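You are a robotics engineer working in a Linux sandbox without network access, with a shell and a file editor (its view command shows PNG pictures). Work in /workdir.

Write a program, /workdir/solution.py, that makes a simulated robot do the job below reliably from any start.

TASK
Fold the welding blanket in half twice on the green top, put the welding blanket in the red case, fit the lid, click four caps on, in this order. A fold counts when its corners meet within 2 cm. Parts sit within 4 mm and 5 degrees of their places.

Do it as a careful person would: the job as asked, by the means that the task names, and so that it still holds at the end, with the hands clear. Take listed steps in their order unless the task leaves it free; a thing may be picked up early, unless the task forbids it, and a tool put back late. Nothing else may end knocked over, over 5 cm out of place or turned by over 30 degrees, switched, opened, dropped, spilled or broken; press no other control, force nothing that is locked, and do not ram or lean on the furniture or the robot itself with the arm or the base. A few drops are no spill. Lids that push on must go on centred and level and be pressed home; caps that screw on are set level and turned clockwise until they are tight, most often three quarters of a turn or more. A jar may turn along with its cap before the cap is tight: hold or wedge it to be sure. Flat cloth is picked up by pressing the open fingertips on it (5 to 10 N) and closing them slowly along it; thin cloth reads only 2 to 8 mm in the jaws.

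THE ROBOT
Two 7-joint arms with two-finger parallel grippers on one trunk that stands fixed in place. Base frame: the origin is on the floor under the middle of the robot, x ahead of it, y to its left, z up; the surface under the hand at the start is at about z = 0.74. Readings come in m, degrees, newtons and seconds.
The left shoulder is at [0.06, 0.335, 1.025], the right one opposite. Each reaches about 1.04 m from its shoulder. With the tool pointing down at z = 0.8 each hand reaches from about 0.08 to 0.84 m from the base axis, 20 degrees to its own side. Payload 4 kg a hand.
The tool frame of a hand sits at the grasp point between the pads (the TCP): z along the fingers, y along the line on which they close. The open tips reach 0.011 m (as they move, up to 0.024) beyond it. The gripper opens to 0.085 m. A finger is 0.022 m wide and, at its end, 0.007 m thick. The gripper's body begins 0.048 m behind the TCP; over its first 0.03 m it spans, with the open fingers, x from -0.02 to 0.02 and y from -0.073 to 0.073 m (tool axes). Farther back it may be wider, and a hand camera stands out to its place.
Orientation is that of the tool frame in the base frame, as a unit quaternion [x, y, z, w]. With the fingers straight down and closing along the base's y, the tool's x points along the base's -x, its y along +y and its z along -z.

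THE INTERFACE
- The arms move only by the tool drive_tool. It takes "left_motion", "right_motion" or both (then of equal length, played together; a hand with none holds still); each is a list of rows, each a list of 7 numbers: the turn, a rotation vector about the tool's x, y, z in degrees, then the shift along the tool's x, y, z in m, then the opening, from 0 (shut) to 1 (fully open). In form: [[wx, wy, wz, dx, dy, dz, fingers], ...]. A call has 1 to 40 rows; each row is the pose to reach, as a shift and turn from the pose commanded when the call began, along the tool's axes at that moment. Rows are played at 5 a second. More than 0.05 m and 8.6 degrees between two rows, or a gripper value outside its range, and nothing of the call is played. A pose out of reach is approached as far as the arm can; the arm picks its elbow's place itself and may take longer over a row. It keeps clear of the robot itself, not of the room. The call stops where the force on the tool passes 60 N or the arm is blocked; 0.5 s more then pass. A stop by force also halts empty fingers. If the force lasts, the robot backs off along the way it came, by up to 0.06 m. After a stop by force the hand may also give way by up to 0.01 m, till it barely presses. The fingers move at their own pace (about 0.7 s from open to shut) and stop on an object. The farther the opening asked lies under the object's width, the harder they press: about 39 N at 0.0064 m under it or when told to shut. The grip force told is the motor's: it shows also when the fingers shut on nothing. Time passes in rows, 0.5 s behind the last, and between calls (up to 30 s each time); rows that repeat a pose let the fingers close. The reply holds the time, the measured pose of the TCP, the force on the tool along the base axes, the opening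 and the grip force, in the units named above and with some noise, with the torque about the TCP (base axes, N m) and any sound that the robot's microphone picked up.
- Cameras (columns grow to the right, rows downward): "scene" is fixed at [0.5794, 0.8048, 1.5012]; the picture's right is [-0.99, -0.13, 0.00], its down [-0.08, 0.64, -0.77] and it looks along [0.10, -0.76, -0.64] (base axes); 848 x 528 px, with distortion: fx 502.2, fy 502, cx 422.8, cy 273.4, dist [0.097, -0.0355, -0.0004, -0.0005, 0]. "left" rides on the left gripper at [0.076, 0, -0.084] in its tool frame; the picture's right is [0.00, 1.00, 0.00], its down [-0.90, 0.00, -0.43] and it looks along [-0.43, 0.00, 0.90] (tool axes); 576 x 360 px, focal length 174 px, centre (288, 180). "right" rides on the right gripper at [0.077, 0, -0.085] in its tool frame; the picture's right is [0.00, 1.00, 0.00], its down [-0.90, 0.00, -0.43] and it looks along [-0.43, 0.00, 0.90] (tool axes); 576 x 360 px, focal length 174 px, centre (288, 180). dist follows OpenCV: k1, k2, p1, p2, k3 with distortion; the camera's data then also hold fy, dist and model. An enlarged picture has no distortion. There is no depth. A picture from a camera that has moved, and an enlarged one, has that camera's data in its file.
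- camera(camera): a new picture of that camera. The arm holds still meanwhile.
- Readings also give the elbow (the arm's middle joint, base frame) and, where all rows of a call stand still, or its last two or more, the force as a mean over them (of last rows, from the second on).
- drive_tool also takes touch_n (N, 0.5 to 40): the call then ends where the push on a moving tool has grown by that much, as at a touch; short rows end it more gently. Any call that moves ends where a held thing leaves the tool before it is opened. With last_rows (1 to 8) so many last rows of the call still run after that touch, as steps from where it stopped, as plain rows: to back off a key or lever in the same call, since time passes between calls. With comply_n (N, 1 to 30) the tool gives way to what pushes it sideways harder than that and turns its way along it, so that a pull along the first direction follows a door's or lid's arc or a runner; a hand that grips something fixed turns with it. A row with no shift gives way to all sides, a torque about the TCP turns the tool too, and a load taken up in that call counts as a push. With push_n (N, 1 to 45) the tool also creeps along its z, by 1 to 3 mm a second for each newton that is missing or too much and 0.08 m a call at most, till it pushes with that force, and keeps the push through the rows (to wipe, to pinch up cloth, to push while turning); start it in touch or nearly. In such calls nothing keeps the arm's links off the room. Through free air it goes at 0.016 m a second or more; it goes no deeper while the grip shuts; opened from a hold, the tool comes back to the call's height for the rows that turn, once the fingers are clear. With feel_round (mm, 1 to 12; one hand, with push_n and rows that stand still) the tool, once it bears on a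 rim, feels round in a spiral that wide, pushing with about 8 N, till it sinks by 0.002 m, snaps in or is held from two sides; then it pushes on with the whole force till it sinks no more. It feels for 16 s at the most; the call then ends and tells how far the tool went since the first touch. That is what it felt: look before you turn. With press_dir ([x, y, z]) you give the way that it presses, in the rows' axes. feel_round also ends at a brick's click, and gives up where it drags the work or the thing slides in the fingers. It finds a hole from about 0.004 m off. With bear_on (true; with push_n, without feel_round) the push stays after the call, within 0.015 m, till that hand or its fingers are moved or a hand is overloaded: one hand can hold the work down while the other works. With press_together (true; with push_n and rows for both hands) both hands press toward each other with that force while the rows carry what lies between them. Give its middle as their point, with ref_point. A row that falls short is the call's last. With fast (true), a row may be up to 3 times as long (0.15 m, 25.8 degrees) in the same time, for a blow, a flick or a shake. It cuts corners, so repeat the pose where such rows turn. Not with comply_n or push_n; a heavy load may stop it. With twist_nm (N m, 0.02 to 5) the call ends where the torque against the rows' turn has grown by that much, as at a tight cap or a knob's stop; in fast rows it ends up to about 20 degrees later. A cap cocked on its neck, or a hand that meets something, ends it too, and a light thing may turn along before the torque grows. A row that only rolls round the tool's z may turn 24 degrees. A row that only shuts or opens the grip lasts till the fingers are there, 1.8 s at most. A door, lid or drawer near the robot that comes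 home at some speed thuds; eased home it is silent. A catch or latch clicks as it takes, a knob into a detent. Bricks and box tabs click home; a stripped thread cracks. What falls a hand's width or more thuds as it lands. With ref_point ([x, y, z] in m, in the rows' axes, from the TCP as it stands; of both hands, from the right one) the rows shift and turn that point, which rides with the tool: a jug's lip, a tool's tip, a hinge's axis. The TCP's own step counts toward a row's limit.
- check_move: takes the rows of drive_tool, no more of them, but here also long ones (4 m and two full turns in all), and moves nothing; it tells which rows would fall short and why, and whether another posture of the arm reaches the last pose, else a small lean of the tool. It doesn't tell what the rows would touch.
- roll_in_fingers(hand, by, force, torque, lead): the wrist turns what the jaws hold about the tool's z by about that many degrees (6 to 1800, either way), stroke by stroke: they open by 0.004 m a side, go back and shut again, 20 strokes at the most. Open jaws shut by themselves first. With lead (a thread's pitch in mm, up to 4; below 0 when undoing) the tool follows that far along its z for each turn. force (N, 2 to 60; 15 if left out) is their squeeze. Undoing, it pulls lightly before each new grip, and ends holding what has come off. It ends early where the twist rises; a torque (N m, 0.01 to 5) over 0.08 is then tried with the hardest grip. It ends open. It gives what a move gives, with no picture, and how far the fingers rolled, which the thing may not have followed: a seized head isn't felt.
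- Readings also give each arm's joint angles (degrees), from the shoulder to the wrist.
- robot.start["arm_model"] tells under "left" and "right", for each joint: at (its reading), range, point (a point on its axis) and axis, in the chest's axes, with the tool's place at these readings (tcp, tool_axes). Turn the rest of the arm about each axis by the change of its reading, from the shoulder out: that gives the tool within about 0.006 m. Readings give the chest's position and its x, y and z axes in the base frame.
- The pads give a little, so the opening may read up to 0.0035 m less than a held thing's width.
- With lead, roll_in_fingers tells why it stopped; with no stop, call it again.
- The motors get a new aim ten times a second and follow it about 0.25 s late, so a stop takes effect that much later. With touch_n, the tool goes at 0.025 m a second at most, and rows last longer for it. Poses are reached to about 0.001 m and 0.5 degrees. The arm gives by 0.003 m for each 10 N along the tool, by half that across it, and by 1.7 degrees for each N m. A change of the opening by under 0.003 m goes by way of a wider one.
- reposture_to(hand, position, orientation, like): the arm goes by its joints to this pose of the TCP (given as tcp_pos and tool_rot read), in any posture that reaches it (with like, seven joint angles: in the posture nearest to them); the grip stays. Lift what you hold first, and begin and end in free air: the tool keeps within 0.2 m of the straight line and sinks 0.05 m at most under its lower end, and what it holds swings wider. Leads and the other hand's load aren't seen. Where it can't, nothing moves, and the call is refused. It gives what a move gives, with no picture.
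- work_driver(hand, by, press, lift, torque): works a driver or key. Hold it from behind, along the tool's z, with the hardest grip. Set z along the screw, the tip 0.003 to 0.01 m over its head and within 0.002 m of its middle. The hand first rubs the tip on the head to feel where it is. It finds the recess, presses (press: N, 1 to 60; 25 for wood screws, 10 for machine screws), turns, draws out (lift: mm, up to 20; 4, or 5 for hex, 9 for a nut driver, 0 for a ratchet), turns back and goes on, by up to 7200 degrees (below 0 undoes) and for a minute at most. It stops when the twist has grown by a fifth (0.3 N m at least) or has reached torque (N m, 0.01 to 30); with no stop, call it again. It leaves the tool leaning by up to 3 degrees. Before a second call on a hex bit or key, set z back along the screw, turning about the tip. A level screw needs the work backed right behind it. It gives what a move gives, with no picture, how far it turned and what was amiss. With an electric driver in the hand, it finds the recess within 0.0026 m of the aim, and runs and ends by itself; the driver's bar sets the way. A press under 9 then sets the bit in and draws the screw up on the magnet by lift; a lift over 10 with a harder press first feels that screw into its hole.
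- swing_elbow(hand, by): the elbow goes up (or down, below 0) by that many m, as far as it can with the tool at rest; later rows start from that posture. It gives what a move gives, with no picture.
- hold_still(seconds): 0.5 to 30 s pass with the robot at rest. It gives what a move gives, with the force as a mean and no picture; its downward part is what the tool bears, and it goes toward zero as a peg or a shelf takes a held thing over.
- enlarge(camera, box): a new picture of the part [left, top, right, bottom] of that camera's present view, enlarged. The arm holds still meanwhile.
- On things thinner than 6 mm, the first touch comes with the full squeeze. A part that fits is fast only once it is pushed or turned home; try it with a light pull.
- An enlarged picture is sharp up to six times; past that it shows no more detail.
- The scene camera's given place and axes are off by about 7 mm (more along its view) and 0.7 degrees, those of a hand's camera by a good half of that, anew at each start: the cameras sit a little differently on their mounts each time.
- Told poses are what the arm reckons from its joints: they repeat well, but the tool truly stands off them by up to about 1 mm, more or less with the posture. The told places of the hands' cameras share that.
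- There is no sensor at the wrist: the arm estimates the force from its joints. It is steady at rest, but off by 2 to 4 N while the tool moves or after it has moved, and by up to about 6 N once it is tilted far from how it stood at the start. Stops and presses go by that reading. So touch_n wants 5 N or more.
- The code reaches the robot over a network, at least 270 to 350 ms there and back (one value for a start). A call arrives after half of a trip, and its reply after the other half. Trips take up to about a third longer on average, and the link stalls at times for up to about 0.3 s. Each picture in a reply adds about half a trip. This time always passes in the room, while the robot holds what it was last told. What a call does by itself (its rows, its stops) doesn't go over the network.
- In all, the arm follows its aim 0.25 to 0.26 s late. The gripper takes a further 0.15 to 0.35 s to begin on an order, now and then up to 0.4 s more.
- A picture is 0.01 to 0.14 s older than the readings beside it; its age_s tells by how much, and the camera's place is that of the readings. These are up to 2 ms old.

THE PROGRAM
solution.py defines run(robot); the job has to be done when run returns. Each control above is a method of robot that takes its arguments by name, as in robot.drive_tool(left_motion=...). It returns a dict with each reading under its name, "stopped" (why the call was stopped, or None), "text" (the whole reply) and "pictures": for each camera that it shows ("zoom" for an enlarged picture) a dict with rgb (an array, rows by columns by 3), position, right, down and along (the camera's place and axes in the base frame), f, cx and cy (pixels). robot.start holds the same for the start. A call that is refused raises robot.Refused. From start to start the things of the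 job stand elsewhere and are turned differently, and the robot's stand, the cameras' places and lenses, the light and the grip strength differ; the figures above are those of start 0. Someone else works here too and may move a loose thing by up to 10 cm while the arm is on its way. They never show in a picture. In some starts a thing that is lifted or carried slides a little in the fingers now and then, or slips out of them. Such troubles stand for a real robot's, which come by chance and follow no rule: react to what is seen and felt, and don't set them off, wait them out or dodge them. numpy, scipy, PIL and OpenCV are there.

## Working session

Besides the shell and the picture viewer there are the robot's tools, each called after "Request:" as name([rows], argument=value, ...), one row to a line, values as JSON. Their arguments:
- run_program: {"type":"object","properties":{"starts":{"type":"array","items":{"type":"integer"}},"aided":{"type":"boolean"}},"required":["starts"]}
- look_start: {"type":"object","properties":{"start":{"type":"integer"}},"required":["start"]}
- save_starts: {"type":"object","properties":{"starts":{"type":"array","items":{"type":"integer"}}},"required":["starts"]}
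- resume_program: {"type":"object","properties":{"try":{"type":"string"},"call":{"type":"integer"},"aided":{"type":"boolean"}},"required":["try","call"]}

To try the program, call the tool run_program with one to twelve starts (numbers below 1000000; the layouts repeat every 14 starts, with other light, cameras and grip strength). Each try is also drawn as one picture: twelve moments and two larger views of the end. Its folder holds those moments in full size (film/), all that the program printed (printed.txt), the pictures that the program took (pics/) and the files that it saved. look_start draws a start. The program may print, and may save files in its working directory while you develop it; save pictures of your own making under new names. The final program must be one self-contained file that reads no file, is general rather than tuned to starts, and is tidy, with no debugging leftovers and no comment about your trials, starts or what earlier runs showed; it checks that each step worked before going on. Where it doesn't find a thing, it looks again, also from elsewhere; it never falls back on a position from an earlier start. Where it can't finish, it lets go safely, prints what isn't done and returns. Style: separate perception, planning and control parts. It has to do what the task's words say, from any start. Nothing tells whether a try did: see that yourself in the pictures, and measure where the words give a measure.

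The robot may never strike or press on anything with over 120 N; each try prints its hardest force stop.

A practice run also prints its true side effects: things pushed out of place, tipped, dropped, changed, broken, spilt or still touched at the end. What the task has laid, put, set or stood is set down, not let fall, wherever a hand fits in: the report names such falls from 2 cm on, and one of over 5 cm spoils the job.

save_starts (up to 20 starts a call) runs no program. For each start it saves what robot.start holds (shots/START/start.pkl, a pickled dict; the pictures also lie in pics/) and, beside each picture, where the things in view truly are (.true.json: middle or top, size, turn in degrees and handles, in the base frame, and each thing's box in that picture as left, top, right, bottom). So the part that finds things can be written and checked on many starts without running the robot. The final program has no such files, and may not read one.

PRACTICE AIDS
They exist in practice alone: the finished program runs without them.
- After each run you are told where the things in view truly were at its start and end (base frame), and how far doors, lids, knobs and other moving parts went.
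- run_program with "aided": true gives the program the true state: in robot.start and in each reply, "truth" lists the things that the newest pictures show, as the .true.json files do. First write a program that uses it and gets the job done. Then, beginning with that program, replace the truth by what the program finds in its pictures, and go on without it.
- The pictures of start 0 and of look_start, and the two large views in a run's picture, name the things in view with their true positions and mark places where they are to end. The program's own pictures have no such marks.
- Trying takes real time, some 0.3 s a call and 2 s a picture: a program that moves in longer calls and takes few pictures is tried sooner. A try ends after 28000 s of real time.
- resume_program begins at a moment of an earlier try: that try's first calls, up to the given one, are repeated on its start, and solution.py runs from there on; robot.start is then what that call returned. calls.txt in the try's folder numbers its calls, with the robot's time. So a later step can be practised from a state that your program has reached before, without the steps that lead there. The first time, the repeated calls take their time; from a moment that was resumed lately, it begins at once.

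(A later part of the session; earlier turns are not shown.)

```bash
cd /workdir && cat src/b_perception.py
```

```text
# ======================================================================================
# Perception
# ======================================================================================

BLANKET_SIDE = 0.397
CLOTH_Z = TABLE_Z + 0.001
RIM_Z = TABLE_Z + 0.0495
SEATED_LID_Z = TABLE_Z + 0.0558
STUD_TOP_Z = TABLE_Z + 0.067
PLATE_HALF, PLATE_THICKNESS, HANDLE_HEIGHT = 0.128, 0.0035, 0.033
EAR_REACH, EAR_HALF = 0.153, 0.017
STUDS = np.array([[0.06, 0.14], [-0.06, 0.14], [0.06, -0.14], [-0.06, -0.14]])
HANDLE_HALVES = (0.052, 0.009)
CAP_RADIUS, CAP_HEIGHT, CAP_CHAMFER = 0.011, 0.016, 0.0023
CIRCLE = np.array([spin([1, 0], angle) for angle in range(0, 360, 3)])

# The top face of the lid or of the case's rim. Its yaw is that of the sides that bear the ears.
Plate = namedtuple("Plate", "centre yaw z tilt", defaults=[Rotation.identity()])
# The blanket as it lies: its depth and width, the near and the far corner on each hand's side,
# and the sides of the least rectangle round it.
Sheet = namedtuple("Sheet", "centre size near far bounds")
# A cap: its place, the height of what it rests on, and the way that its open end faces.
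Cap = namedtuple("Cap", "place z mouth", defaults=[TABLE_Z, -UP])


class View:
    """A hand camera's picture, sorted by colour, with the camera's place corrected for its mount."""

    def __init__(self, picture, hand_pose, finger_gap, mount=np.zeros(6)):
        self.rgb = np.asarray(picture["rgb"], np.float32)
        self.focal, self.middle = picture["f"], vec(picture["cx"], picture["cy"]) - 0.5
        self.told_origin = vec(*picture["position"])
        self.told_axes = np.array([picture[axis] for axis in ("right", "down", "along")], float).T
        self.correct(mount)
        self.clear = self._beside_fingers(hand_pose, finger_gap)
        smooth = cv2.GaussianBlur(self.rgb, (0, 0), 0.8) + 4
        self.light = smooth.max(2)
        self.redness = np.log(smooth[..., 0] / smooth[..., 1])
        self.yellowness = np.log(smooth[..., 1] / smooth[..., 2])
        self.green = self.clear & (self.redness < 0.02) & (self.yellowness > 0.1) & (self.light > 40)
        self.red = self.clear & (self.redness > 0.42) & (self.yellowness < 0.5 * self.redness)
        self.orange = self.clear & (self.redness > 0.3) & ~self.red & (self.light > 60)

    def correct(self, mount):
        """Takes the mount's error: a turn and a shift, both in the camera's axes."""
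        self.axes = self.told_axes @ Rotation.from_rotvec(mount[:3]).as_matrix()
        self.origin = self.told_origin + self.told_axes @ mount[3:]

    def _beside_fingers(self, pose, gap):
        half = gap / 2
        flank = np.array([[0.011, half + 0.008, 0.001], [0.013, half + 0.011, -0.03],
                          [0.019, 0.9 * half + 0.034, -0.05], [0.02, 0.4 * half + 0.058, -0.078], [0.02, 0.08, -0.12]])
        outline = self.pixels(pose.tip + pose.rot.apply(np.vstack([flank, flank[::-1] * [1, -1, 1]])))
        hand = cv2.fillPoly(np.zeros(self.rgb.shape[:2], np.uint8), [np.round(outline).astype(np.int32)], 1)
        return cv2.dilate(hand, np.ones((9, 9), np.uint8)) == 0

    def pixels(self, points):
        local = (np.asarray(points) - self.origin) @ self.axes
        return local[..., :2] / np.maximum(local[..., 2:], 1e-3) * self.focal + self.middle

    def rays(self, pixels):
        return (np.asarray(pixels, float) - self.middle) / self.focal @ self.axes[:, :2].T + self.axes[:, 2]

    def on_plane(self, pixels, z):
        return ray_hits(self.origin, self.rays(pixels), z)

    def plane_map(self, z):
        rows, columns = np.indices(self.rgb.shape[:2])
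        return self.on_plane(np.stack([columns, rows], -1), z)

    def at(self, image, places, z):
        """The image's values at places (x, y) of the height z; zero outside the picture."""
        places = np.asarray(places, float)
        return sample(image, self.pixels(np.concatenate([places, np.full_like(places[..., :1], z)], -1)))

    def border(self, inside, outside):
        """Pixels, to a fraction, where one region borders on another, and the way out at each."""
        contours, _ = cv2.findContours(inside.astype(np.uint8), cv2.RETR_LIST, cv2.CHAIN_APPROX_NONE)
        pixels = np.vstack([np.zeros((0, 2)), *[contour[:, 0] for contour in contours]])
        soft = cv2.GaussianBlur(inside.astype(np.float32), (0, 0), 1.5)
        out = -np.stack([sample(slope, pixels) for slope in np.gradient(soft)[::-1]], -1)
        out /= length(out)[:, None] + 1e-9
        real = (sample(outside, pixels + 4 * out) > 0.5) & (sample(inside, pixels - 2 * out) > 0.5)
        pixels, out = pixels[real], out[real]
        steps = np.arange(-2.25, 3.5, 0.5)
        line = pixels[:, None] + steps[:, None] * out[:, None]
        colours = np.stack([sample(self.rgb[..., channel], line) for channel in range(3)], -1)
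        colours -= colours[:, -1:].copy()
        share = (colours * colours[:, :1]).sum(2) / ((colours[:, :1] ** 2).sum(2) + 1e-6)
        return pixels + (0.5 * share.clip(0, 1).sum(1, keepdims=True) - 2.5) * out, out

    def outline(self, inside, outside, z):
        """The border of a flat region at the height z, as places and outward directions."""
        pixels, out = self.border(inside, outside)
        places = self.on_plane(pixels, z)
        normals = spin(self.on_plane(pixels + spin(out, 90), z) - places, 90)
        return places, normals / (length(normals)[:, None] + 1e-12)


def ray_hits(origin, rays, z):
    """The x and y at which downward rays pass the height z."""
    return origin[:2] + rays[..., :2] * (z - origin[2]) / np.minimum(rays[..., 2:], -1e-3)


def sample(image, pixels):
    return ndimage.map_coordinates(np.asarray(image, np.float32), [pixels[..., 1], pixels[..., 0]], order=1)


def largest_part(mask):
    labels, count = ndimage.label(ndimage.binary_opening(mask))
    return labels == 1 + np.argmax(np.bincount(labels.ravel())[1:]) if count else np.zeros_like(mask)


def hull_of(mask):
    hull = np.zeros(mask.shape, np.uint8)
    if mask.any():
        cv2.fillConvexPoly(hull, cv2.convexHull(cv2.findNonZero(mask.astype(np.uint8))), 1)
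    return hull > 0


def filled(view, mask):
    """The region with what it encloses, alone or together with the fingers."""
    return ndimage.binary_fill_holes(mask | (hull_of(mask) & ~view.clear)) & view.clear & ~view.green


def on_table(view):
    """The part of the picture that the green top spans."""
    labels, _ = ndimage.label(ndimage.binary_opening(view.green, iterations=2))
    return hull_of((labels > 0) & (np.bincount(labels.ravel())[labels] > 300))


def calibrate(views):
    """The mount error of each hand's camera: the one that makes all its views of the flat
    blanket agree on the outline. Also gives the disagreement that is left."""
    shots = [(hand, view, *view.border(largest_part(view.orange & on_table(view)), view.green))
             for hand in HANDS for view in views[hand]]
    shots = [(HANDS.index(hand), view, pixels[::2], out[::2]) for hand, view, pixels, out in shots if len(pixels) > 50]

    def outlines(mounts):
        for index, view, _, _ in shots:
            view.correct(mounts[6 * index:6 * index + 6])
        return [view.on_plane(pixels, CLOTH_Z) for _, view, pixels, _ in shots]

    def gaps(mounts, first, second, normals):
        places = np.vstack(outlines(mounts))
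        return np.concatenate([((places[first] - places[second]) * normals[second]).sum(1), 0.3 * mounts])

    mounts = np.zeros(12)
    for radius in (0.025, 0.008, 0.004):
        places = outlines(mounts)
        offsets = np.cumsum([0] + [len(part) for part in places])
        normals = np.vstack([spin(view.on_plane(pixels + spin(out, 90), CLOTH_Z) - part, 90)
                             for (_, view, pixels, out), part in zip(shots, places)])
        normals /= length(normals)[:, None]
        pairs = []
        for j in range(1, len(shots)):
            distance, nearest = cKDTree(places[j]).query(np.vstack(places[:j]))
            alike = (distance < radius) & ((normals[:offsets[j]] * normals[offsets[j] + nearest]).sum(1) > 0.9)
            pairs.append([np.flatnonzero(alike), offsets[j] + nearest[alike]])
        fit = least_squares(gaps, mounts, loss="soft_l1", f_scale=radius / 8, x_scale=0.004,
                            args=(*np.hstack(pairs), normals))
        mounts = fit.x
    places = outlines(mounts)
    misfit = max(np.percentile(cKDTree(np.vstack(places[:i] + places[i + 1:])).query(part)[0], 80)
                 for i, part in enumerate(places))
    return dict(zip(HANDS, mounts.reshape(2, 6))), misfit


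def find_table_edge(views):
    """The x of the top's near edge."""
    places = []
    for view in views:
        beyond = view.clear & ~ndimage.binary_dilation(on_table(view))
        points, normals = view.outline(view.green, beyond, TABLE_Z)
        places.extend(points[(normals[:, 0] < -0.95) & (length(points - view.origin[:2]) < 0.25), 0])
    return np.median(places) if len(places) > 50 else None


def cloth_outline(view, edge):
    """Places on the blanket's outline, also where it stands out over the floor."""
    ahead = view.plane_map(CLOTH_Z)[..., 0] - edge
    floor = view.clear & (ahead < 0.002)
    cloth = view.orange & ~floor
    lying = largest_part(cloth & on_table(view) & (ahead < 0.5))
    if lying.any() and floor.any():
        cloth |= floor & (view.redness > 0.35 * np.median(view.redness[lying]) + 0.65 * np.percentile(view.redness[floor], 75))
    region = ndimage.binary_propagation(lying, mask=ndimage.binary_opening(cloth, np.ones((4, 4))))
    region = ndimage.binary_fill_holes(region)
    return view.outline(region, view.green | (floor & ~region), CLOTH_Z)[0]


def corner_of(outline, heading):
    """The square corner of the outline that points toward the heading."""
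    local = spin(outline, 45 - heading)
    close = local[length(local - local[np.argmax(local.sum(1))]) < 0.018]
    return spin(np.percentile(close, 80, axis=0), heading - 45)


def near_corner(view, hand, edge):
    """The blanket's corner nearest to the robot on the hand's side, or None."""
    outline = cloth_outline(view, edge)
    return corner_of(outline, 135 * SIDE[hand]) if len(outline) > 50 else None


def find_sheet(views, edge):
    """The blanket, each half of it taken from the view of the hand above; None if it is not seen."""
    middle = np.mean([view.origin[1] for view in views.values()])
    halves = {hand: cloth_outline(view, edge) for hand, view in views.items()}
    outline = np.vstack([half[SIDE[hand] * (half[:, 1] - middle) > -0.03] for hand, half in halves.items()])
    if len(outline) < 150:
        return None
    _, bounds, yaw = cv2.minAreaRect(outline.astype(np.float32))
    near, far = ({hand: corner_of(outline, wrap(yaw, 90) + angle * SIDE[hand]) for hand in HANDS} for angle in (135, 45))
    ahead = (far[LEFT] + far[RIGHT] - near[LEFT] - near[RIGHT]) / 2
    across = (near[LEFT] + far[LEFT] - near[RIGHT] - far[RIGHT]) / 2
    return Sheet(np.mean([*near.values(), *far.values()], 0), vec(length(ahead), length(across)), near, far, bounds)


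def unrolled(sheet, sides, edge):
    """The sheet with corners that droop over the edge put where its sides' lengths would lay them."""
    near = dict(sheet.near)
    for hand in HANDS:
        side = near[hand] - sheet.far[hand]
        if near[hand][0] < edge:
            near[hand] = sheet.far[hand] + side * max(1.0, sides[hand] / length(side))
    return sheet._replace(near=near, size=vec(np.mean([length(near[h] - sheet.far[h]) for h in HANDS]), sheet.size[1]))


def layers_of(sheet):
    """1, 2 or 4 if the sheet has the outline of the blanket folded so; else None."""
    for layers, shape in {1: (1, 1), 2: (0.5, 1), 4: (0.5, 0.5)}.items():
        size = np.multiply(shape, BLANKET_SIDE)
        if np.abs(np.sort(sheet.size) - size).max() < 0.018 and (np.sort(sheet.bounds) - size).max() < 0.025:
            return layers
    return None


def box_distance(points, half_sizes):
    beyond = np.abs(points) - half_sizes
    return length(np.maximum(beyond, 0)) + np.minimum(beyond.max(-1), 0)


def plate_distance(plate, points):
    """How far points lie outside (above 0) or inside the outline that lid and case share."""
    local = np.abs(spin(np.asarray(points) - plate.centre, -plate.yaw))
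    return np.minimum(box_distance(local, PLATE_HALF), box_distance(local - [STUDS[0, 0], 0], [EAR_HALF, EAR_REACH]))


def studs_of(plate):
    return plate.centre + spin(STUDS, plate.yaw)


def red_things(view):
    """The red regions that stand on the top, the largest first."""
    labels, _ = ndimage.label(ndimage.binary_opening(view.red))
    table = on_table(view)
    regions = [filled(view, labels == label) for label in 1 + np.flatnonzero(np.bincount(labels.ravel())[1:] > 2000)]
    return sorted((region for region in regions if table[region].mean() > 0.4), key=np.sum, reverse=True)


def find_handle(view, region):
    """The pixel in the middle of the black handle on a red region and the handle's yaw, or None."""
    black = region & ~view.red & ~view.orange & (view.light < 0.75 * np.median(view.light[region]))
    labels, count = ndimage.label(ndimage.binary_opening(black))
    for label in range(1, count + 1):
        pixels = np.argwhere(labels == label)[:, ::-1]
        spread, axes = np.linalg.eigh(np.cov(view.on_plane(pixels, TABLE_Z + HANDLE_HEIGHT).T))
        short, long = np.sqrt(12 * np.abs(spread))
        if 0.06 < long < 0.17 and 0.01 < short < 0.55 * long:
            return pixels.mean(0), bearing(axes[:, 1])
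    return None


def region_of(view, plate):
    """The red part of the picture about where the plate is thought to be."""
    near = plate_distance(plate, view.plane_map(plate.z)) < 0.04
    return filled(view, ndimage.binary_opening(view.red & near))


def outline_gaps(view, plate, pixels):
    """How far the pixels lie off the plate's outline, measured in the plate's plane."""
    middle, level = at_height(plate.centre, plate.z), plate.tilt.inv()
    return plate_distance(plate, ray_hits(middle + level.apply(view.origin - middle), level.apply(view.rays(pixels)), plate.z))


def fit_plate(view, region, guesses, may_tilt=True, beside=None):
    """The plate whose outline is the region's, or None. A known plate beside or under it may
    account for a part of that outline."""
    pixels, _ = view.border(region, view.clear & ~view.red & ~region)
    if len(pixels) < 100:
        return None

    def plate_of(state):
        return Plate(state[:2], 400 * state[2], state[3], Rotation.from_rotvec([*(8 * may_tilt * state[4:]), 0]))

    def gaps(state, z):
        return np.concatenate([outline_gaps(view, plate_of(state), pixels), 0.1 * (state[3:] - [z, 0, 0])])

    def settled(guess):
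        state = vec(*guess.centre, guess.yaw / 400, guess.z, *guess.tilt.as_rotvec()[:2] / 8)
        for scale in (0.005, 0.0007):
            fit = least_squares(gaps, state, loss="cauchy", f_scale=scale, args=(guess.z,), max_nfev=40)
            state = fit.x
        return fit

    fits = [fit for fit in map(settled, guesses) if -0.02 < fit.x[3] - TABLE_Z < 0.13]
    if not fits:
        return None
    plate = plate_of(max(fits, key=lambda fit: np.sum(np.abs(fit.fun) < 0.0015)).x)
    own = np.abs(outline_gaps(view, plate, pixels)) < 0.003
    other = beside is not None and np.abs(outline_gaps(view, beside, pixels)) < 0.02
    return plate if own.mean() > 0.35 and (own | other).mean() > 0.8 else None


def refit_lid(view, lid, case):
    """The lid measured anew near where it is thought to be, or None."""
    return fit_plate(view, region_of(view, lid), [lid], beside=case)


def find_lid(view, case):
    """The lid where it lies: on the top, on the case or leaning on it. None if the view does not show it well."""
    for region in red_things(view):
        handle = find_handle(view, region)
        if handle:
            heights = np.linspace(TABLE_Z, STUD_TOP_Z, 5) + PLATE_THICKNESS
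            guesses = [Plate(view.on_plane(handle[0], z + 0.7 * HANDLE_HEIGHT), handle[1], z) for z in heights]
            lid = fit_plate(view, region, guesses, beside=case)
            return lid and lettering_side(view, lid)
    return None


def case_region(view):
    return next((region for region in red_things(view) if not find_handle(view, region)), None)


def fit_case(view, region):
    """The open case in a view from above its inside, or None."""
    centre, _, yaw = cv2.minAreaRect(view.plane_map(RIM_Z)[region].astype(np.float32))
    case = fit_plate(view, region, [Plate(vec(*centre), yaw + extra, RIM_Z) for extra in (0, 45, 90, 135)], False)
    if not case or plate_distance(case, view.origin[:2]) > 0 or abs(case.z - RIM_Z) > 0.008:
        return None
    return fit_to_height(view, case, RIM_Z)._replace(yaw=wrap(case.yaw + 90, 180) - 90)


def fit_to_height(view, plate, z):
    """The plate moved along the line of sight to a height that is known."""
    return Plate(view.on_plane(view.pixels(at_height(plate.centre, plate.z)), z), plate.yaw, z)


def rough_place(view, region, z):
    return view.plane_map(z)[region].mean(0)


def lettering_side(view, lid):
    """The lid with its yaw such that the lettering lies on its -y side."""
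    band = np.stack(np.meshgrid(np.linspace(-0.08, 0.08, 60), np.linspace(0.058, 0.076, 8)), -1)
    contrast = [np.std(view.at(view.rgb[..., 1] * view.clear, lid.centre + spin(side * band, lid.yaw), lid.z))
                for side in (-1, 1)]
    return lid if contrast[0] > contrast[1] else lid._replace(yaw=lid.yaw + 180)


def blanket_inside(view, case):
    """Whether the packet lies spread in the case with nothing of it on or beyond the rim."""
    cloth = ndimage.binary_opening(view.orange & on_table(view), iterations=2)
    inset = -plate_distance(case, view.plane_map(RIM_Z))
    area = cv2.contourArea(cv2.convexHull(np.vstack([case.centre, *view.plane_map(CLOTH_Z + 0.01)[cloth & (inset > 0)]])
                                          .astype(np.float32)))
    log('area',area / (BLANKET_SIDE / 2) ** 2, np.sum(cloth & (np.abs(inset) < 0.004)))
    return 0.75 < area / (BLANKET_SIDE / 2) ** 2 < 1.3 and np.sum(cloth & (np.abs(inset) < 0.004)) < 20


def find_stud(view, expected):
    """The bare stud near the expected place, seen from above as a small spot in the red ear; or None."""
    labels, count = ndimage.label(ndimage.binary_fill_holes(view.red) & ~view.red)
    spots = [view.on_plane(np.argwhere(labels == label)[:, ::-1], STUD_TOP_Z - 0.002) for label in range(1, count + 1)]
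    studs = [spot for spot in spots if len(spot) > 5 and spot.std(0).max() < 0.004 and length(spot.mean(0) - expected) < 0.02]
    return max(studs, key=len).mean(0) if studs else None


def stud_is_bare(view, stud):
    """Whether the lid's red ear shows round the stud."""
    disc = stud + np.sqrt(np.linspace(0, 1, 10))[:, None, None] * 0.01 * CIRCLE
    log('share',view.at(view.red & ~dark_on_red(view), disc, SEATED_LID_Z + CAP_HEIGHT / 2).mean())
    return view.at(view.red & ~dark_on_red(view), disc, SEATED_LID_Z + CAP_HEIGHT / 2).mean() > 0.4


def dark_on_red(view):
    shade = view.light / (np.median(view.light[view.red]) if view.red.any() else 255)
    return (shade < 0.4) | (~view.red & (shade < 0.75))


def dark_on_green(view):
    """What is dark and not green, marked generously and so that shadows are left out; and how dark it is."""
    def nearby_mean(image):
        window = (int(view.focal / 2),) * 2
        weights, total = (cv2.blur(layer.astype(np.float32), window) for layer in (view.green, image * view.green))
        return (total + 1e-4) / (weights + 1e-4)

    shade, tint = view.light / nearby_mean(view.light), view.redness - view.yellowness
    generous = (view.redness > nearby_mean(view.redness) + 0.08) | (shade < 0.45)
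    strict = (tint > nearby_mean(tint) + 0.15) | (shade < 0.3)
    return [mask & ~view.red & ~view.orange & (on_table(view) | (shade < 0.8)) for mask in (generous, strict)], shade


def cap_middle(cap):
    return at_height(cap.place, cap.z + (CAP_HEIGHT / 2 if cap.mouth[2] else CAP_RADIUS))


def cap_rims(cap):
    """Points on the cap's three circular edges."""
    circle = CIRCLE[::3] @ (np.eye(3)[:2] if cap.mouth[2] else np.array([UP, np.cross(UP, cap.mouth)]))
    edges = [(0, CAP_RADIUS), (CAP_HEIGHT - CAP_CHAMFER, CAP_RADIUS), (CAP_HEIGHT, CAP_RADIUS - CAP_CHAMFER)]
    return np.vstack([cap_middle(cap) + (CAP_HEIGHT / 2 - depth) * cap.mouth + radius * circle for depth, radius in edges])


def fit_cap(view, pixels, z):
    """The cap, standing or lying at the height z, whose outline is most like the pixels; and its
    misfit, which is under 1 for a true cap."""
    guess = view.on_plane(pixels.mean(0), z + CAP_HEIGHT / 2)
    pixel_size = (at_height(guess, z) - view.origin) @ view.axes[:, 2] / view.focal

    def cap_of(state):
        return Cap(state[:2], z, at_height(spin([1, 0], 5000 * state[2]), 0) if len(state) > 2 else -UP)

    def gaps(state):
        return (pixels @ CIRCLE.T - (view.pixels(cap_rims(cap_of(state))) @ CIRCLE.T).max(0)).max(1) * pixel_size

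    standing, *lying = (least_squares(gaps, state, loss="soft_l1", f_scale=pixel_size, max_nfev=20)
                        for state in [guess, *(vec(*guess, yaw / 5000) for yaw in range(0, 360, 45))])
    lying = min(lying, key=lambda fit: fit.cost)
    fit = lying if lying.cost < 0.6 * standing.cost else standing
    return cap_of(fit.x), np.percentile(np.abs(fit.fun), 80) / (0.0005 + 0.55 * pixel_size)


def shows_bore(view, cap):
    """Whether the upper face of a standing cap is uneven in brightness, as only its open end is."""
    rings = [view.at(view.light, cap.place + radius * CIRCLE, cap.z + CAP_HEIGHT) for radius in np.arange(1, 13) * 0.0005]
    return np.percentile(rings, 8) < 0.75 * np.percentile(rings, 92)


def find_caps(view, lid):
    """The caps on the top and on the lid."""
    over_lid = plate_distance(lid, view.plane_map(lid.z)) < -0.002
    over_lid &= hull_of(view.red & over_lid)
    ground = over_lid | on_table(view)
    masks, shade = dark_on_green(view)
    fits = []
    for dark in masks:
        black = view.clear & np.where(over_lid, dark_on_red(view) & ~view.green, dark)
        labels, _ = ndimage.label(ndimage.binary_opening(ndimage.binary_fill_holes(black), iterations=2))
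        for label in 1 + np.flatnonzero(np.bincount(labels.ravel())[1:] < (0.36 * view.focal) ** 2):
            blob = labels == label
            on_lid = over_lid[blob].mean() > 0.4
            cut_off = blob[2:-2, 2:-2].sum() < blob.sum()
            if cut_off or ground[blob].mean() < 0.6 or (not on_lid and np.percentile(shade[blob], 10) > 0.8):
                continue
            pixels, out = view.border(blob, view.clear & ~black)
            if len(pixels) > 2 * np.sqrt(blob.sum()) and length(out.mean(0)) < 0.5:
                fits.append(fit_cap(view, pixels, lid.z if on_lid else TABLE_Z))
    return merged(cap for cap, misfit in sorted(fits, key=lambda fit: fit[1]) if misfit < 1)


def held_cap_offset(view, cap, heading):
    """How far ahead of its expected place the held cap has slid between the pads; 0 unless that is plain."""
    ahead = spin([1, 0], heading)
    z = cap_middle(cap)[2]
    expected = (view.on_plane(view.pixels(cap_rims(cap)), z) - cap.place) @ ahead
    steps = np.arange(-0.028, 0.028, 0.0005)
    line = cap.place + steps[:, None] * ahead
    green = view.at(view.redness, line, z) < np.median(view.redness[view.green]) + 0.08
    labels, count = ndimage.label(ndimage.binary_closing((view.at(dark_on_red(view), line, z) > 0.5) & ~green, np.ones(7)))
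    for run in (steps[labels == label] for label in range(1, count + 1)):
        offset = run.mean() - (expected.min() + expected.max()) / 2
        if abs(np.ptp(run) - np.ptp(expected)) < 0.005 and abs(offset) > 0.003:
            return offset * ahead
    return 0 * ahead


def is_loose(cap, case):
    """False for a cap on a stud, and for what shows within the open case."""
    if cap.z > RIM_Z:
        return length(studs_of(case) - cap.place).min() > CAP_RADIUS
    return box_distance(spin(cap.place - case.centre, -case.yaw), PLATE_HALF) > 0.005


def apart(cap, other):
    return length(cap.place - other.place) > 1.2 * CAP_RADIUS


def merged(caps):
    """The caps, each once."""
    kept = []
    for cap in caps:
        if all(apart(cap, other) for other in kept):
            kept.append(cap)
    return kept
```

```bash
cd /workdir && cat src/c_planning.py src/d_control.py
```

```text
# ======================================================================================
# Planning
# ======================================================================================

CRUISE_Z = TABLE_Z + 0.13
REST = {hand: Pose(vec(0.45, 0.55 * SIDE[hand], TABLE_Z + 0.24), aim(0, 15), 0.0) for hand in HANDS}
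LID_HOVER, CAP_HOVER = 0.06, 0.04
CLOTH_OPENING, LEAVE_OPENING, LID_OPENING, CAP_OPENING = 0.7, 0.33, 0.6, 0.42
CAP_SQUEEZE = 0.0033

# The blanket is slid till its near side stands out over the top's edge, and is gripped there.
OVERHANG, OVERHANG_RANGE = 0.026, (0.015, 0.037)
GRIP_OUT, GRIP_IN = 0.0115, 0.025
FOLD_HEADINGS, STOW_HEADINGS = {LEFT: -45, RIGHT: 45}, {LEFT: -53, RIGHT: 38}
# How far beyond and beside the tail a fold is let go, since the side unrolls as it leaves the fingers.
FLAT_ALLOWANCE = {LEFT: (0.01, 0.0), RIGHT: (-0.002, 0.0)}
STRIP_ALLOWANCE = {LEFT: (0.003, 0.004), RIGHT: (0.007, 0.004)}

# Ways of the gripped side: how far ahead of a reference, how high, and the hands' downward pitch.
# A fold hangs the blanket in front of the top, draws it back on, and lays the held side on its tail.
BESIDE_WAY = [(0.0, 0.12, 3), (-0.0215, 0.07, 0), (-0.0215, 0.03, 0), (-0.0215, -0.004, 0)]
LIFT_WAY = [(-0.008, 0.05, 15)]
HANG_WAY = [(-0.011, 0.2, 40), (-0.026, 0.4, 50), (-0.041, 0.405, 50), (-0.041, 0.405, 50), (-0.041, 0.29, 45)]
DRAW_WAY = [(0.019, 0.28, 45), (0.119, 0.23, 42), (0.249, 0.19, 33), (0.209, 0.185, 40), (0.172, 0.155, 42)]
LOWER_WAY = [(0.08, 0.095, 35), (0.04, 0.055, 30)]
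LAY_WAY = [(0.014, 0.03, 24), (0.0, 0.013, 20)]
SET_DOWN_WAY = [(0.05, 0.28, 35), (0.17, 0.2, 35), (0.17, 0.05, 45)]
HOIST_WAY = [(0.019, 0.12, 25), (0.089, 0.22, 25), (0.119, 0.28, 25)]
OVER_CASE_WAY = [(-0.035, 0.28, 25), (0.065, 0.27, 20)]
INTO_CASE_WAY = {
    LEFT: [(0.07, 0.22, 20), (0.07, 0.19, 20), (0.04, 0.15, 25), (-0.015, 0.1, 35), (-0.055, 0.064, 42), (-0.072, 0.062, 42)],
    RIGHT: [(0.074, 0.22, 20), (0.093, 0.19, 22), (0.06, 0.145, 30), (0.0, 0.088, 42), (-0.05, 0.047, 52), (-0.072, 0.042, 52)]}
# The way out of a fold: ahead, outward and up.
LEAVE_WAY = [(-0.038, 0.008, 0.0), (-0.04, 0.03, 0.01), (-0.03, 0.06, 0.135)]

# Fingertips that slide the blanket: where they bear on it, in its own axes, and their heading and lean.
FLAT_CONTACTS = {LEFT: ((-0.08, 0.13), 0, 10), RIGHT: ((-0.08, -0.13), 0, 10)}
STRIP_CONTACTS = {LEFT: ((-0.12, 0.0), -55, 30), RIGHT: ((0.12, 0.0), 30, 30)}
PACKET_CONTACTS = {RIGHT: ((-0.02, 0.0), 0, 3)}


def turning(hand, start, goal, parts):
    """Orientations on the way from one pose to another, rolling the way that the last joint allows."""
    (lean0, heading0), (lean1, heading1) = lean_and_heading(hand, start), lean_and_heading(hand, goal)
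    return [Rotation.from_rotvec(lean0 + part * (lean1 - lean0)) * aim(heading0 + part * (heading1 - heading0))
            for part in parts]


def plan_travel(hand, start, goal, height):
    """Up to the height, across and down again."""
    first, last = (at_height(pose.tip, max(pose.tip[2], height)) for pose in (start, goal))
    (lean0, heading0), (lean1, heading1) = lean_and_heading(hand, start), lean_and_heading(hand, goal)
    swing = np.hypot(heading1 - heading0, np.degrees(length(lean1 - lean0)))
    parts = np.linspace(0, 1, 2 + int(max(length(last - first) / 0.038, swing / 7.5)))
    return [within_reach(hand, Pose(first + part * (last - first), rot, goal.opening if part else None))
            for part, rot in zip(parts, turning(hand, start, goal, parts))] + [goal]


def plan_upright(hand, start, goal):
    """A place in free air, on the hand's own side, at which it can take the goal's orientation."""
    y = SIDE[hand] * max(SIDE[hand] * start.tip[1] + 0.03, SIDE[hand] * goal.tip[1])
    return within_reach(hand, Pose(vec(0.58, y, max(goal.tip[2], TABLE_Z + 0.2)), goal.rot))


def plan_look(hand, target, distance, heading=None, lean=20):
    """A pose from which the hand's camera has the target in the free part of its view."""
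    outward = azimuth(hand, target)
    for extra in range(0, 50, 2):
        rot = tilt(outward, lean + extra) * aim(outward if heading is None else heading)
        camera = target - distance * rot.apply([-0.25, 0, 0.97])
        pose = Pose(camera + rot.apply([-0.076, 0, 0.107]), rot)
        if reaches(hand, pose):
            break
    return pose


def plan_survey(hand, blanket):
    """Views of the blanket's half on the hand's side, at two heights and three rolls of the wrist."""
    side = SIDE[hand]
    half, corner = (at_height(blanket + offset, TABLE_Z) for offset in ([-0.04, 0.16 * side], [-0.15, 0.18 * side]))
    views = [(half, 0.34, -120 * side, 15), (corner, 0.19, -100 * side, 5), (half, 0.38, 0, 20),
             (corner, 0.19, 80 * side, 5), (half, 0.34, 75 * side, 15)]
    return [plan_look(hand, *view)._replace(opening=0.0) for view in views]


def plan_sheet_look(hand, y, edge):
    target = vec(edge + 0.12, y + 0.2 * SIDE[hand], TABLE_Z)
    return plan_look(hand, target, 0.33, -75 * SIDE[hand], 12)._replace(opening=0.0)


def plan_slide(sheet, contacts, quarter_turn, front):
    """Fingertip paths that square the blanket's leading side to the top's edge, its middle at the
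    place in front. With a quarter turn, anticlockwise, its left side becomes the leading one."""
    left, right = (sheet.far[LEFT], sheet.near[LEFT]) if quarter_turn else (sheet.near[LEFT], sheet.near[RIGHT])
    turn = wrap(90 - bearing(left - right))
    shift = front - spin((left + right) / 2 - sheet.centre, turn) - sheet.centre
    paths = {hand: [] for hand in contacts}
    for part in np.linspace(0, 1, 10):
        centre = sheet.centre + part * shift + [0.035 * quarter_turn * np.sin(np.pi * part), 0]
        for hand, (place, heading, lean) in contacts.items():
            tip = at_height(centre + spin(place, (part - 1) * turn), CLOTH_Z)
            paths[hand].append(Pose(tip, aim(heading, lean, (0.5 - part) * turn), 0.0))
    return paths


def edge_pose(hand, heading, place, height, pitch):
    """The hand at the blanket's side with one finger above the other. It is pitched less where
    the arm would not reach, and turned further inward where the elbow would not bend so far."""
    for _ in range(70):
        pose = Pose(at_height(place, CLOTH_Z + height), about("y", pitch) * aim(heading, 70, 90 * SIDE[hand]))
        if arm_span(hand, pose) < LEAST_SPAN:
            heading -= SIDE[hand]
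        elif not reaches(hand, pose, 0.007):
            pitch -= 1
        else:
            break
    return pose


def plan_way(hand, heading, reference, way):
    return [edge_pose(hand, heading, reference + [ahead, 0], height, pitch) for ahead, height, pitch in way]


def plan_edge_approach(hand, heading, place):
    """Down in front of the top's edge beside the blanket, then along the edge onto its corner."""
    beside = plan_way(hand, heading, place + [0, 0.06 * SIDE[hand]], BESIDE_WAY)
    return [*beside, edge_pose(hand, heading, place - [GRIP_OUT, 0], -0.004, 0)]


def plan_landing(tail, offsets, sheet):
    """Where the fingertips end so that the held corners come down on the tail's. The hands keep
    their distance; a strip has its corners on the right, so there that side alone sets the y."""
    ahead = {hand: tail[hand][0] + offsets[hand][0] for hand in HANDS}
    guides = HANDS if sheet.size[1] > 0.75 * BLANKET_SIDE else [RIGHT]
    aside = np.mean([tail[hand][1] - sheet.near[hand][1] for hand in guides])
    return {hand: vec(ahead[hand], sheet.near[hand][1] + offsets[hand][1] + aside) for hand in HANDS}


def jaws_at(pose, opening):
    """The pose at an opening, shifted so that the lower finger stays clear of the top's edge."""
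    across = pose.rot.apply([0, 1, 0])
    return Pose(pose.tip + at_height(across, 0) * np.sign(across[2]) * opening * FULL_OPENING / 2, pose.rot, opening)


def backed(pose, distance):
    """The pose drawn back along the fingers."""
    return shifted(pose, pose.rot.apply([0, 0, -distance]))


def plate_rim(plate):
    """Points round the plate's outline."""
    steps = np.linspace(-1, 1, 9)
    quarter = [*((PLATE_HALF, PLATE_HALF * step) for step in steps), *((PLATE_HALF * step, PLATE_HALF) for step in steps),
               *((0.078 * step, EAR_REACH) for step in steps)]
    return plate.centre + spin(np.vstack([quarter, np.negative(quarter)]), plate.yaw)


def handle_pose(lid, end, lean):
    """The hand on the handle, its pads over the lid's middle, leaning along the handle."""
    grip = at_height(lid.centre, lid.z) + lid.tilt.apply(0.024 * UP)
    return backed(Pose(grip, lid.tilt * aim(lid.yaw + end, lean)), -0.016)


def plan_lid_carry(hand, lid, goal, level):
    """The hand's poses at the handle where the lid lies and at the goal, or None. Unless it has to
    be level from the start, the hand may lean across the handle to reach it."""
    plans = []
    for lean in (0, 12, -12, 24, -24):
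        for end in (0, 180):
            take, put = (handle_pose(plate, end, lean) for plate in (lid, goal))
            roll = max(wrist_roll(hand, plate.centre, plate.yaw + end) for plate in (lid, goal))
            if roll > 145 or not reaches(hand, raised(put, 0.04)):
                continue
            if reaches(hand, raised(take, 0.04)):
                plans.append((abs(lean) + roll / 20, take, put))
            elif not level:
                leaned = take._replace(rot=within_reach(hand, raised(take, 0.04)).rot)
                plans.append((abs(lean) + roll / 20 + 6 * np.degrees((leaned.rot * take.rot.inv()).magnitude()), leaned, put))
    return min(plans, key=lambda plan: plan[0])[1:] if plans else None


def plan_lid_handover(hand, lid, seat, caps, edge):
    """A free place to which this hand can bring the lid, and from which the right hand can fit it."""
    places = [Plate(vec(edge + x, y), seat.yaw + turn, TABLE_Z + PLATE_THICKNESS)
              for turn in (0, 30, -30, 60, -60, 90, -90) for y in sorted(np.arange(-0.12, 0.13, 0.02), key=abs)
              for x in (0.155, 0.19)]
    for place in places:
        free = plate_distance(place, np.vstack([plate_rim(seat), *(cap.place for cap in caps)])).min() > 0.03
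        if free and plan_lid_carry(RIGHT, place, seat, True) and plan_lid_carry(hand, lid, place, False):
            return place
    return None


def corrected(pose, held, goal):
    """The hand's pose that brings a held plate, level, to the goal."""
    turn = about("z", wrap(goal.yaw - held.yaw, 180)) * held.tilt.inv()
    return Pose(at_height(goal.centre, goal.z) + turn.apply(pose.tip - at_height(held.centre, held.z)), turn * pose.rot)


def cap_pose(place, z, heading, lean):
    """The hand round a cap that rests at height z, its lowest edge just clear of that surface."""
    rise = 0.003 + 0.011 * abs(np.sin(np.radians(lean)))
    return backed(Pose(at_height(place, z + 0.011), aim(heading, lean)), (rise - 0.011) / np.cos(np.radians(lean)))


def hand_points(pose):
    """Points on the fingers, opened for a cap, on the gripper's body and on its camera."""
    half = CAP_OPENING * FULL_OPENING / 2
    flank = [(0.011, half, 0), (0.011, half + 0.008, 0), (0.012, half + 0.009, -0.015), (0.013, half + 0.011, -0.03),
             (0.019, half + 0.034, -0.05), (0.02, 0.07, -0.075), (0.02, 0, -0.07), (0.04, 0.03, -0.1)]
    points = [np.multiply(point, (x, y, 1)) for point in flank for x in (-1, 0, 1) for y in (-1, 1)]
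    return pose.tip + pose.rot.apply([*points, (0.095, 0, -0.1)])


def clearance(points, caps, plates):
    """How near the points come to the caps, or to the plates with their ears and handle."""
    flat, z = points[:, :2], points[:, 2]
    solids = [(length(flat - cap.place) - CAP_RADIUS, z - cap.z - 2 * CAP_RADIUS) for cap in caps]
    for plate in plates:
        local = np.abs(spin(flat - plate.centre, -plate.yaw))
        solids += [(box_distance(local, PLATE_HALF), z - plate.z),
                   (box_distance(local - STUDS[0], EAR_HALF - 0.002), np.abs(z - plate.z) - CAP_HEIGHT),
                   (box_distance(local, HANDLE_HALVES), z - plate.z - HANDLE_HEIGHT)]
    return min(np.maximum(*solid).min() for solid in solids)


def plan_cap_grip(hand, cap, lean, caps, plates, headings=None):
    """The hand's pose at the cap with the most room for the fingers, or None. One in a tight place
    is taken with the front of the pads."""
    others = [other for other in caps if apart(cap, other)]
    if headings is None:
        headings = azimuth(hand, cap.place) + np.array(sorted(range(-120, 121, 10), key=abs))
    for short in (0, 0.006):
        poses = [cap_pose(cap.place - spin([np.copysign(short, lean), 0], heading), cap.z, heading, lean)
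                 for heading in headings if wrist_roll(hand, cap.place, heading) < 150]
        rooms = [(clearance(hand_points(pose), others, plates), pose) for pose in poses if reaches(hand, raised(pose, 0.04))]
        for least in (0.012, 0.006, 0.002):
            for room, pose in rooms:
                if room > least:
                    return pose
    return None


def heading_of(pose):
    return bearing(pose.rot.apply([1, 0, 0]))


def gripped_width(pose, cap):
    return CAP_HEIGHT if abs(pose.rot.apply([0, 1, 0]) @ cap.mouth) > 0.7 else 2 * CAP_RADIUS


def carried(pose, cap, spot, turn):
    """The pose of the hand that has the cap, turned by an angle and setting it on the top at the spot."""
    turn = about("z", turn)
    return Pose(at_height(spot, TABLE_Z) + turn.apply(pose.tip - at_height(cap.place, cap.z)), turn * pose.rot)


def plan_cap_move(cap, spot, caps, plates):
    """A hand with its poses at the cap and at the spot, or None. A lying cap is taken across its
    round side or by its ends, and is laid so that it can be tipped there."""
    for lean in (12, 24, 0, -12, -24, 36, -36, 48, 56):
        for hand in sorted(HANDS, key=lambda hand: -SIDE[hand] * cap.place[1]):
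            for angle in [None] if cap.mouth[2] else (0, 180, 90, -90):
                grip = plan_cap_grip(hand, cap, lean, caps, plates, None if angle is None else [bearing(cap.mouth) + angle])
                if not grip:
                    continue
                axis = turning_heading(spot) + (angle or 0)
                for heading in [azimuth(hand, spot)] if angle is None else (axis, axis + 180):
                    put = carried(grip, cap, spot, heading - heading_of(grip))
                    if (reaches(hand, raised(put, 0.03)) and wrist_roll(hand, spot, heading) < 150
                            and clearance(hand_points(put), [other for other in caps if apart(cap, other)], plates) > 0.004):
                        return hand, grip, put
    return None


def nearer_hand(place):
    return LEFT if place[1] > 0 else RIGHT


def turning_heading(place):
    """The heading at which the nearer hand can lean far both ways."""
    hand = nearer_hand(place)
    return azimuth(hand, place) + 90 * SIDE[hand]


def plan_quarter_turn(cap, caps, plates, edge):
    """A hand with its poses before and after it tips a toppled cap a quarter turn toward upright.
    None where it cannot, or where the cap might roll off the top."""
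    hand, heading, leans = nearer_hand(cap.place), turning_heading(cap.place), (60, -30)
    if not cap.mouth[2]:
        heading += wrap(bearing(cap.mouth) - heading, 180)
        leans = leans if cap.mouth[:2] @ spin([1, 0], heading) > 0 else leans[::-1]
    before, after = (aim(heading, lean) for lean in leans)
    turn = after * before.inv()
    turned = cap._replace(mouth=turn.apply(cap.mouth).round(6))
    take = Pose(at_height(cap.place, cap.z + (0.012 if leans[0] > 0 else 0.009)), before)
    put = Pose(cap_middle(turned) + turn.apply(take.tip - cap_middle(cap)), after)
    put = raised(put, max(0, cap.z + 0.001 - hand_points(put)[:12, 2].min()))
    others = [other for other in caps if apart(cap, other)]
    possible = all(reaches(hand, raised(pose, 0.035)) and clearance(hand_points(pose), others, plates) > 0.02
                   for pose in (take, put))
    askew = abs(heading - turning_heading(cap.place))
    return (hand, take, put) if possible and askew < 25 and cap.place[0] > edge + 0.09 else None


def can_tip_at(spot, caps, plates, edge):
    """Whether a cap that lies about at the spot, a little askew, can be tipped there."""
    mouths = {side: at_height(spin([1, 0], turning_heading(spot) + 6 * side), 0) for side in (1, -1)}
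    return all(plan_quarter_turn(Cap(spot + [0.004, 0.004 * side], TABLE_Z, mouth), caps, plates, edge)
               for side, mouth in mouths.items())


def lean_for(hand, places, z):
    """The least lean with which the hand can set a cap at all the places."""
    for lean in range(0, 40, 2):
        if all(reaches(hand, raised(cap_pose(place, z, azimuth(hand, place), lean), CAP_HOVER), 0.016) for place in places):
            break
    return lean


def free_spots(wanted, room, caps, plates, edge):
    """Places for a cap with so much room round it; those near the wanted one and well off the edge first."""
    spots = [vec(edge + x, wanted[1] + y) for x in np.arange(0.06, 0.21, 0.02) for y in np.arange(-0.26, 0.27, 0.02)]
    spots.sort(key=lambda spot: length(spot - wanted) + 3 * max(0, edge + 0.14 - spot[0]))
    return (spot for spot in spots if clearance(at_height(spot, TABLE_Z)[None], caps, plates) > room)


def plan_cap_route(hand, start, goal, plates, edge):
    """A way for a held cap that keeps over the top, off its edge, and as high as what it passes asks."""
    path = []
    parts = np.linspace(0, 1, 2 + int(length(goal.tip - start.tip) / 0.02))
    for part, rot in zip(parts, turning(hand, start, goal, parts)):
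        place = start.tip[:2] + part * (goal.tip - start.tip)[:2]
        from_ends = min(length(place - pose.tip[:2]) for pose in (start, goal))
        place[0] += np.clip(edge + 0.14 - place[0], 0, from_ends)
        tops = [plate.z + CAP_HOVER for plate in plates if plate_distance(plate, place) < 0.055]
        path.append(within_reach(hand, Pose(at_height(place, max([TABLE_Z + 0.03, *tops]) + 0.006), rot)))
    return [start._replace(tip=at_height(start.tip, max(start.tip[2], path[0].tip[2]))), *path[1:], goal]


# ======================================================================================
# Control
# ======================================================================================

class Trouble(Exception):
    """A step did not go as planned."""


class Slipped(Trouble):
    """What a hand held has left its fingers."""


class Arms:
    """Moves the hands along poses in the base frame and keeps the newest readings."""

    def __init__(self, robot):
        self.robot = robot
        self.reply = robot.start
        self.told = {hand: self.measured(hand)._replace(opening=min(1.0, self.width(hand) / FULL_OPENING))
                     for hand in HANDS}
        self.wrist_bend = dict.fromkeys(HANDS)
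        self.snaps = 0

    def measured(self, hand):
        rot = Rotation.from_quat(self.reply[hand + "_tool_rot"])
        return Pose(vec(*self.reply[hand + "_tcp_pos"]) + rot.apply([0, 0, TCP_TO_TIP]), rot)

    def width(self, hand):
        return self.reply[hand + "_gripper_width"]

    def holds(self, hand):
        return self.reply[hand + "_grasp_force"] > 4 and self.width(hand) > 0.0007

    def picture(self, hand, box=None):
        if box:
            return self.robot.enlarge(camera=hand, box=box)["pictures"]["zoom"]
        return self.robot.camera(camera=hand)["pictures"][hand]

    def move(self, paths, step=0.04, turn=8.0, **options):
        """Leads each hand through its poses; the hands pass corresponding poses together."""
        rows = {hand: [] for hand in paths}
        last = dict(self.told)
        for goals in zip(*paths.values()):
            legs = {hand: (last[hand], goal if goal.opening is not None
                           else goal._replace(opening=last[hand].opening))
                    for hand, goal in zip(paths, goals)}
            count = max(max(length(b.tip - a.tip) / step, np.degrees((a.rot.inv() * b.rot).magnitude()) / turn)
                        for a, b in legs.values())
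            for hand, (a, b) in legs.items():
                swing = (a.rot.inv() * b.rot).as_rotvec()
                for part in np.linspace(0, 1, max(1, int(np.ceil(count - 1e-6))) + 1)[1:]:
                    rows[hand].append(Pose(a.tip + part * (b.tip - a.tip), a.rot * Rotation.from_rotvec(part * swing),
                                           a.opening + part * (b.opening - a.opening)))
                last[hand] = b
        for first in range(0, len(next(iter(rows.values()))), 40):
            self._play({hand: poses[first:first + 40] for hand, poses in rows.items()}, options)
            if self.reply["stopped"]:
                break

    def _call(self, control, **arguments):
        try:
            self.reply = control(**arguments)
        except self.robot.Refused as refusal:
            raise Trouble(f"a move was refused ({refusal})") from refusal
        self.snaps += any(line.startswith("heard") and "snap" in line for line in self.reply["text"].splitlines())

    def _play(self, rows, options):
        motions = {hand + "_motion": [self._row(self.told[hand], pose) for pose in poses]
                   for hand, poses in rows.items()}
        self._call(self.robot.drive_tool, **motions, **options)
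        stop = self.reply["stopped"] or ""
        short = "out of reach" in self.reply["text"]
        for hand, poses in rows.items():
            self.told[hand] = poses[-1]
            if stop or short or "push_n" in options or "comply_n" in options:
                self.told[hand] = self.measured(hand)._replace(opening=poses[-1].opening)
        if "left the tool" in stop:
            raise Slipped("the load slipped from the fingers")
        if stop and "feel_round" not in options and not ("touch_n" in options and "changed by as much" in stop):
            raise Trouble("the arm was stopped: " + stop)
        if short and any(length(self.told[hand].tip - poses[-1].tip) > 0.004 for hand, poses in rows.items()):
            raise Trouble("a pose was out of reach")

    @staticmethod
    def _tcp(pose):
        return pose.tip - pose.rot.apply([0, 0, TCP_TO_TIP])

    def _row(self, start, pose):
        back = start.rot.inv()
        shift = back.apply(self._tcp(pose) - self._tcp(start))
        turn = (back * pose.rot).as_rotvec(degrees=True)
        return [float(number) for number in (*turn, *shift, np.clip(pose.opening, 0, 1))]

    def touch(self, hand, pose, force=6, step=0.002):
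        """Goes slowly toward the pose and tells whether something was met on the way."""
        self.move({hand: [pose]}, step=step, touch_n=force)
        return bool(self.reply["stopped"])

    def press(self, hand, force, rows=4, **options):
        down = self.told[hand].rot.inv().apply(-UP)
        self.move({hand: [self.told[hand]] * rows}, push_n=force, press_dir=down.tolist(), **options)

    def set_fingers(self, hands, opening):
        self.move({hand: [self.told[hand]._replace(opening=opening)] * 2 for hand in hands})

    def reposture(self, hand, pose, wrist_bend):
        """Takes the arm by its joints to the pose, if need be by way of a place further out."""
        for detour in (0.0, 0.05, 0.1, 0.16):
            try:
                self._reposture(hand, within_reach(hand, shifted(pose, [0, detour * SIDE[hand], detour / 2])), wrist_bend)
            except Trouble:
                continue
            if detour:
                self.move({hand: [pose]})
            return
        raise Trouble("the arm found no way to its posture")

    def _reposture(self, hand, pose, wrist_bend):
        self._call(self.robot.reposture_to, hand=hand, position=self._tcp(pose).tolist(),
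                   orientation=pose.rot.as_quat().tolist(), like=joint_angles(hand, pose, wrist_bend))
        arrived = not self.reply["stopped"]
        self.told[hand] = (pose if arrived else self.measured(hand))._replace(opening=self.told[hand].opening)
        self.wrist_bend[hand] = wrist_bend if arrived else None
        if not arrived:
            raise Trouble("the arm was stopped: " + self.reply["stopped"])

    def travel(self, goals, height=CRUISE_Z, **options):
        """Takes hands to their goals, fingers downward, crossing no lower than the height."""
        for hand, goal in goals.items():
            self._reckon_anew(hand)
            if self.wrist_bend[hand] != 1:
                self.reposture(hand, plan_upright(hand, self.told[hand], goal), 1)
        self.follow({hand: plan_travel(hand, self.told[hand], goal, height) for hand, goal in goals.items()}, **options)

    def follow(self, paths, **options):
        """Leads hands along paths through free air and sees to it that they end at the last pose."""
        count = max(len(path) for path in paths.values())
        self.move({hand: path + path[-1:] * (count - len(path)) for hand, path in paths.items()}, **options)
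        astray = {hand: path[-1:] for hand, path in paths.items() if self._reckon_anew(hand)}
        if astray:
            self.move(astray, step=0.01)

    def _reckon_anew(self, hand):
        """Rows count from the commanded pose, which a press leaves uncertain. Where the free hand
        stands off it, the measured pose is taken instead."""
        told, measured = self.told[hand], self.measured(hand)
        astray = length(told.tip - measured.tip) > 0.002 or np.degrees((told.rot.inv() * measured.rot).magnitude()) > 0.5
        log('RECKON',round(1000*length(told.tip - measured.tip),1),round(np.degrees((told.rot.inv() * measured.rot).magnitude()),2))
        if astray:
            self.told[hand] = measured._replace(opening=told.opening)
        return astray
```

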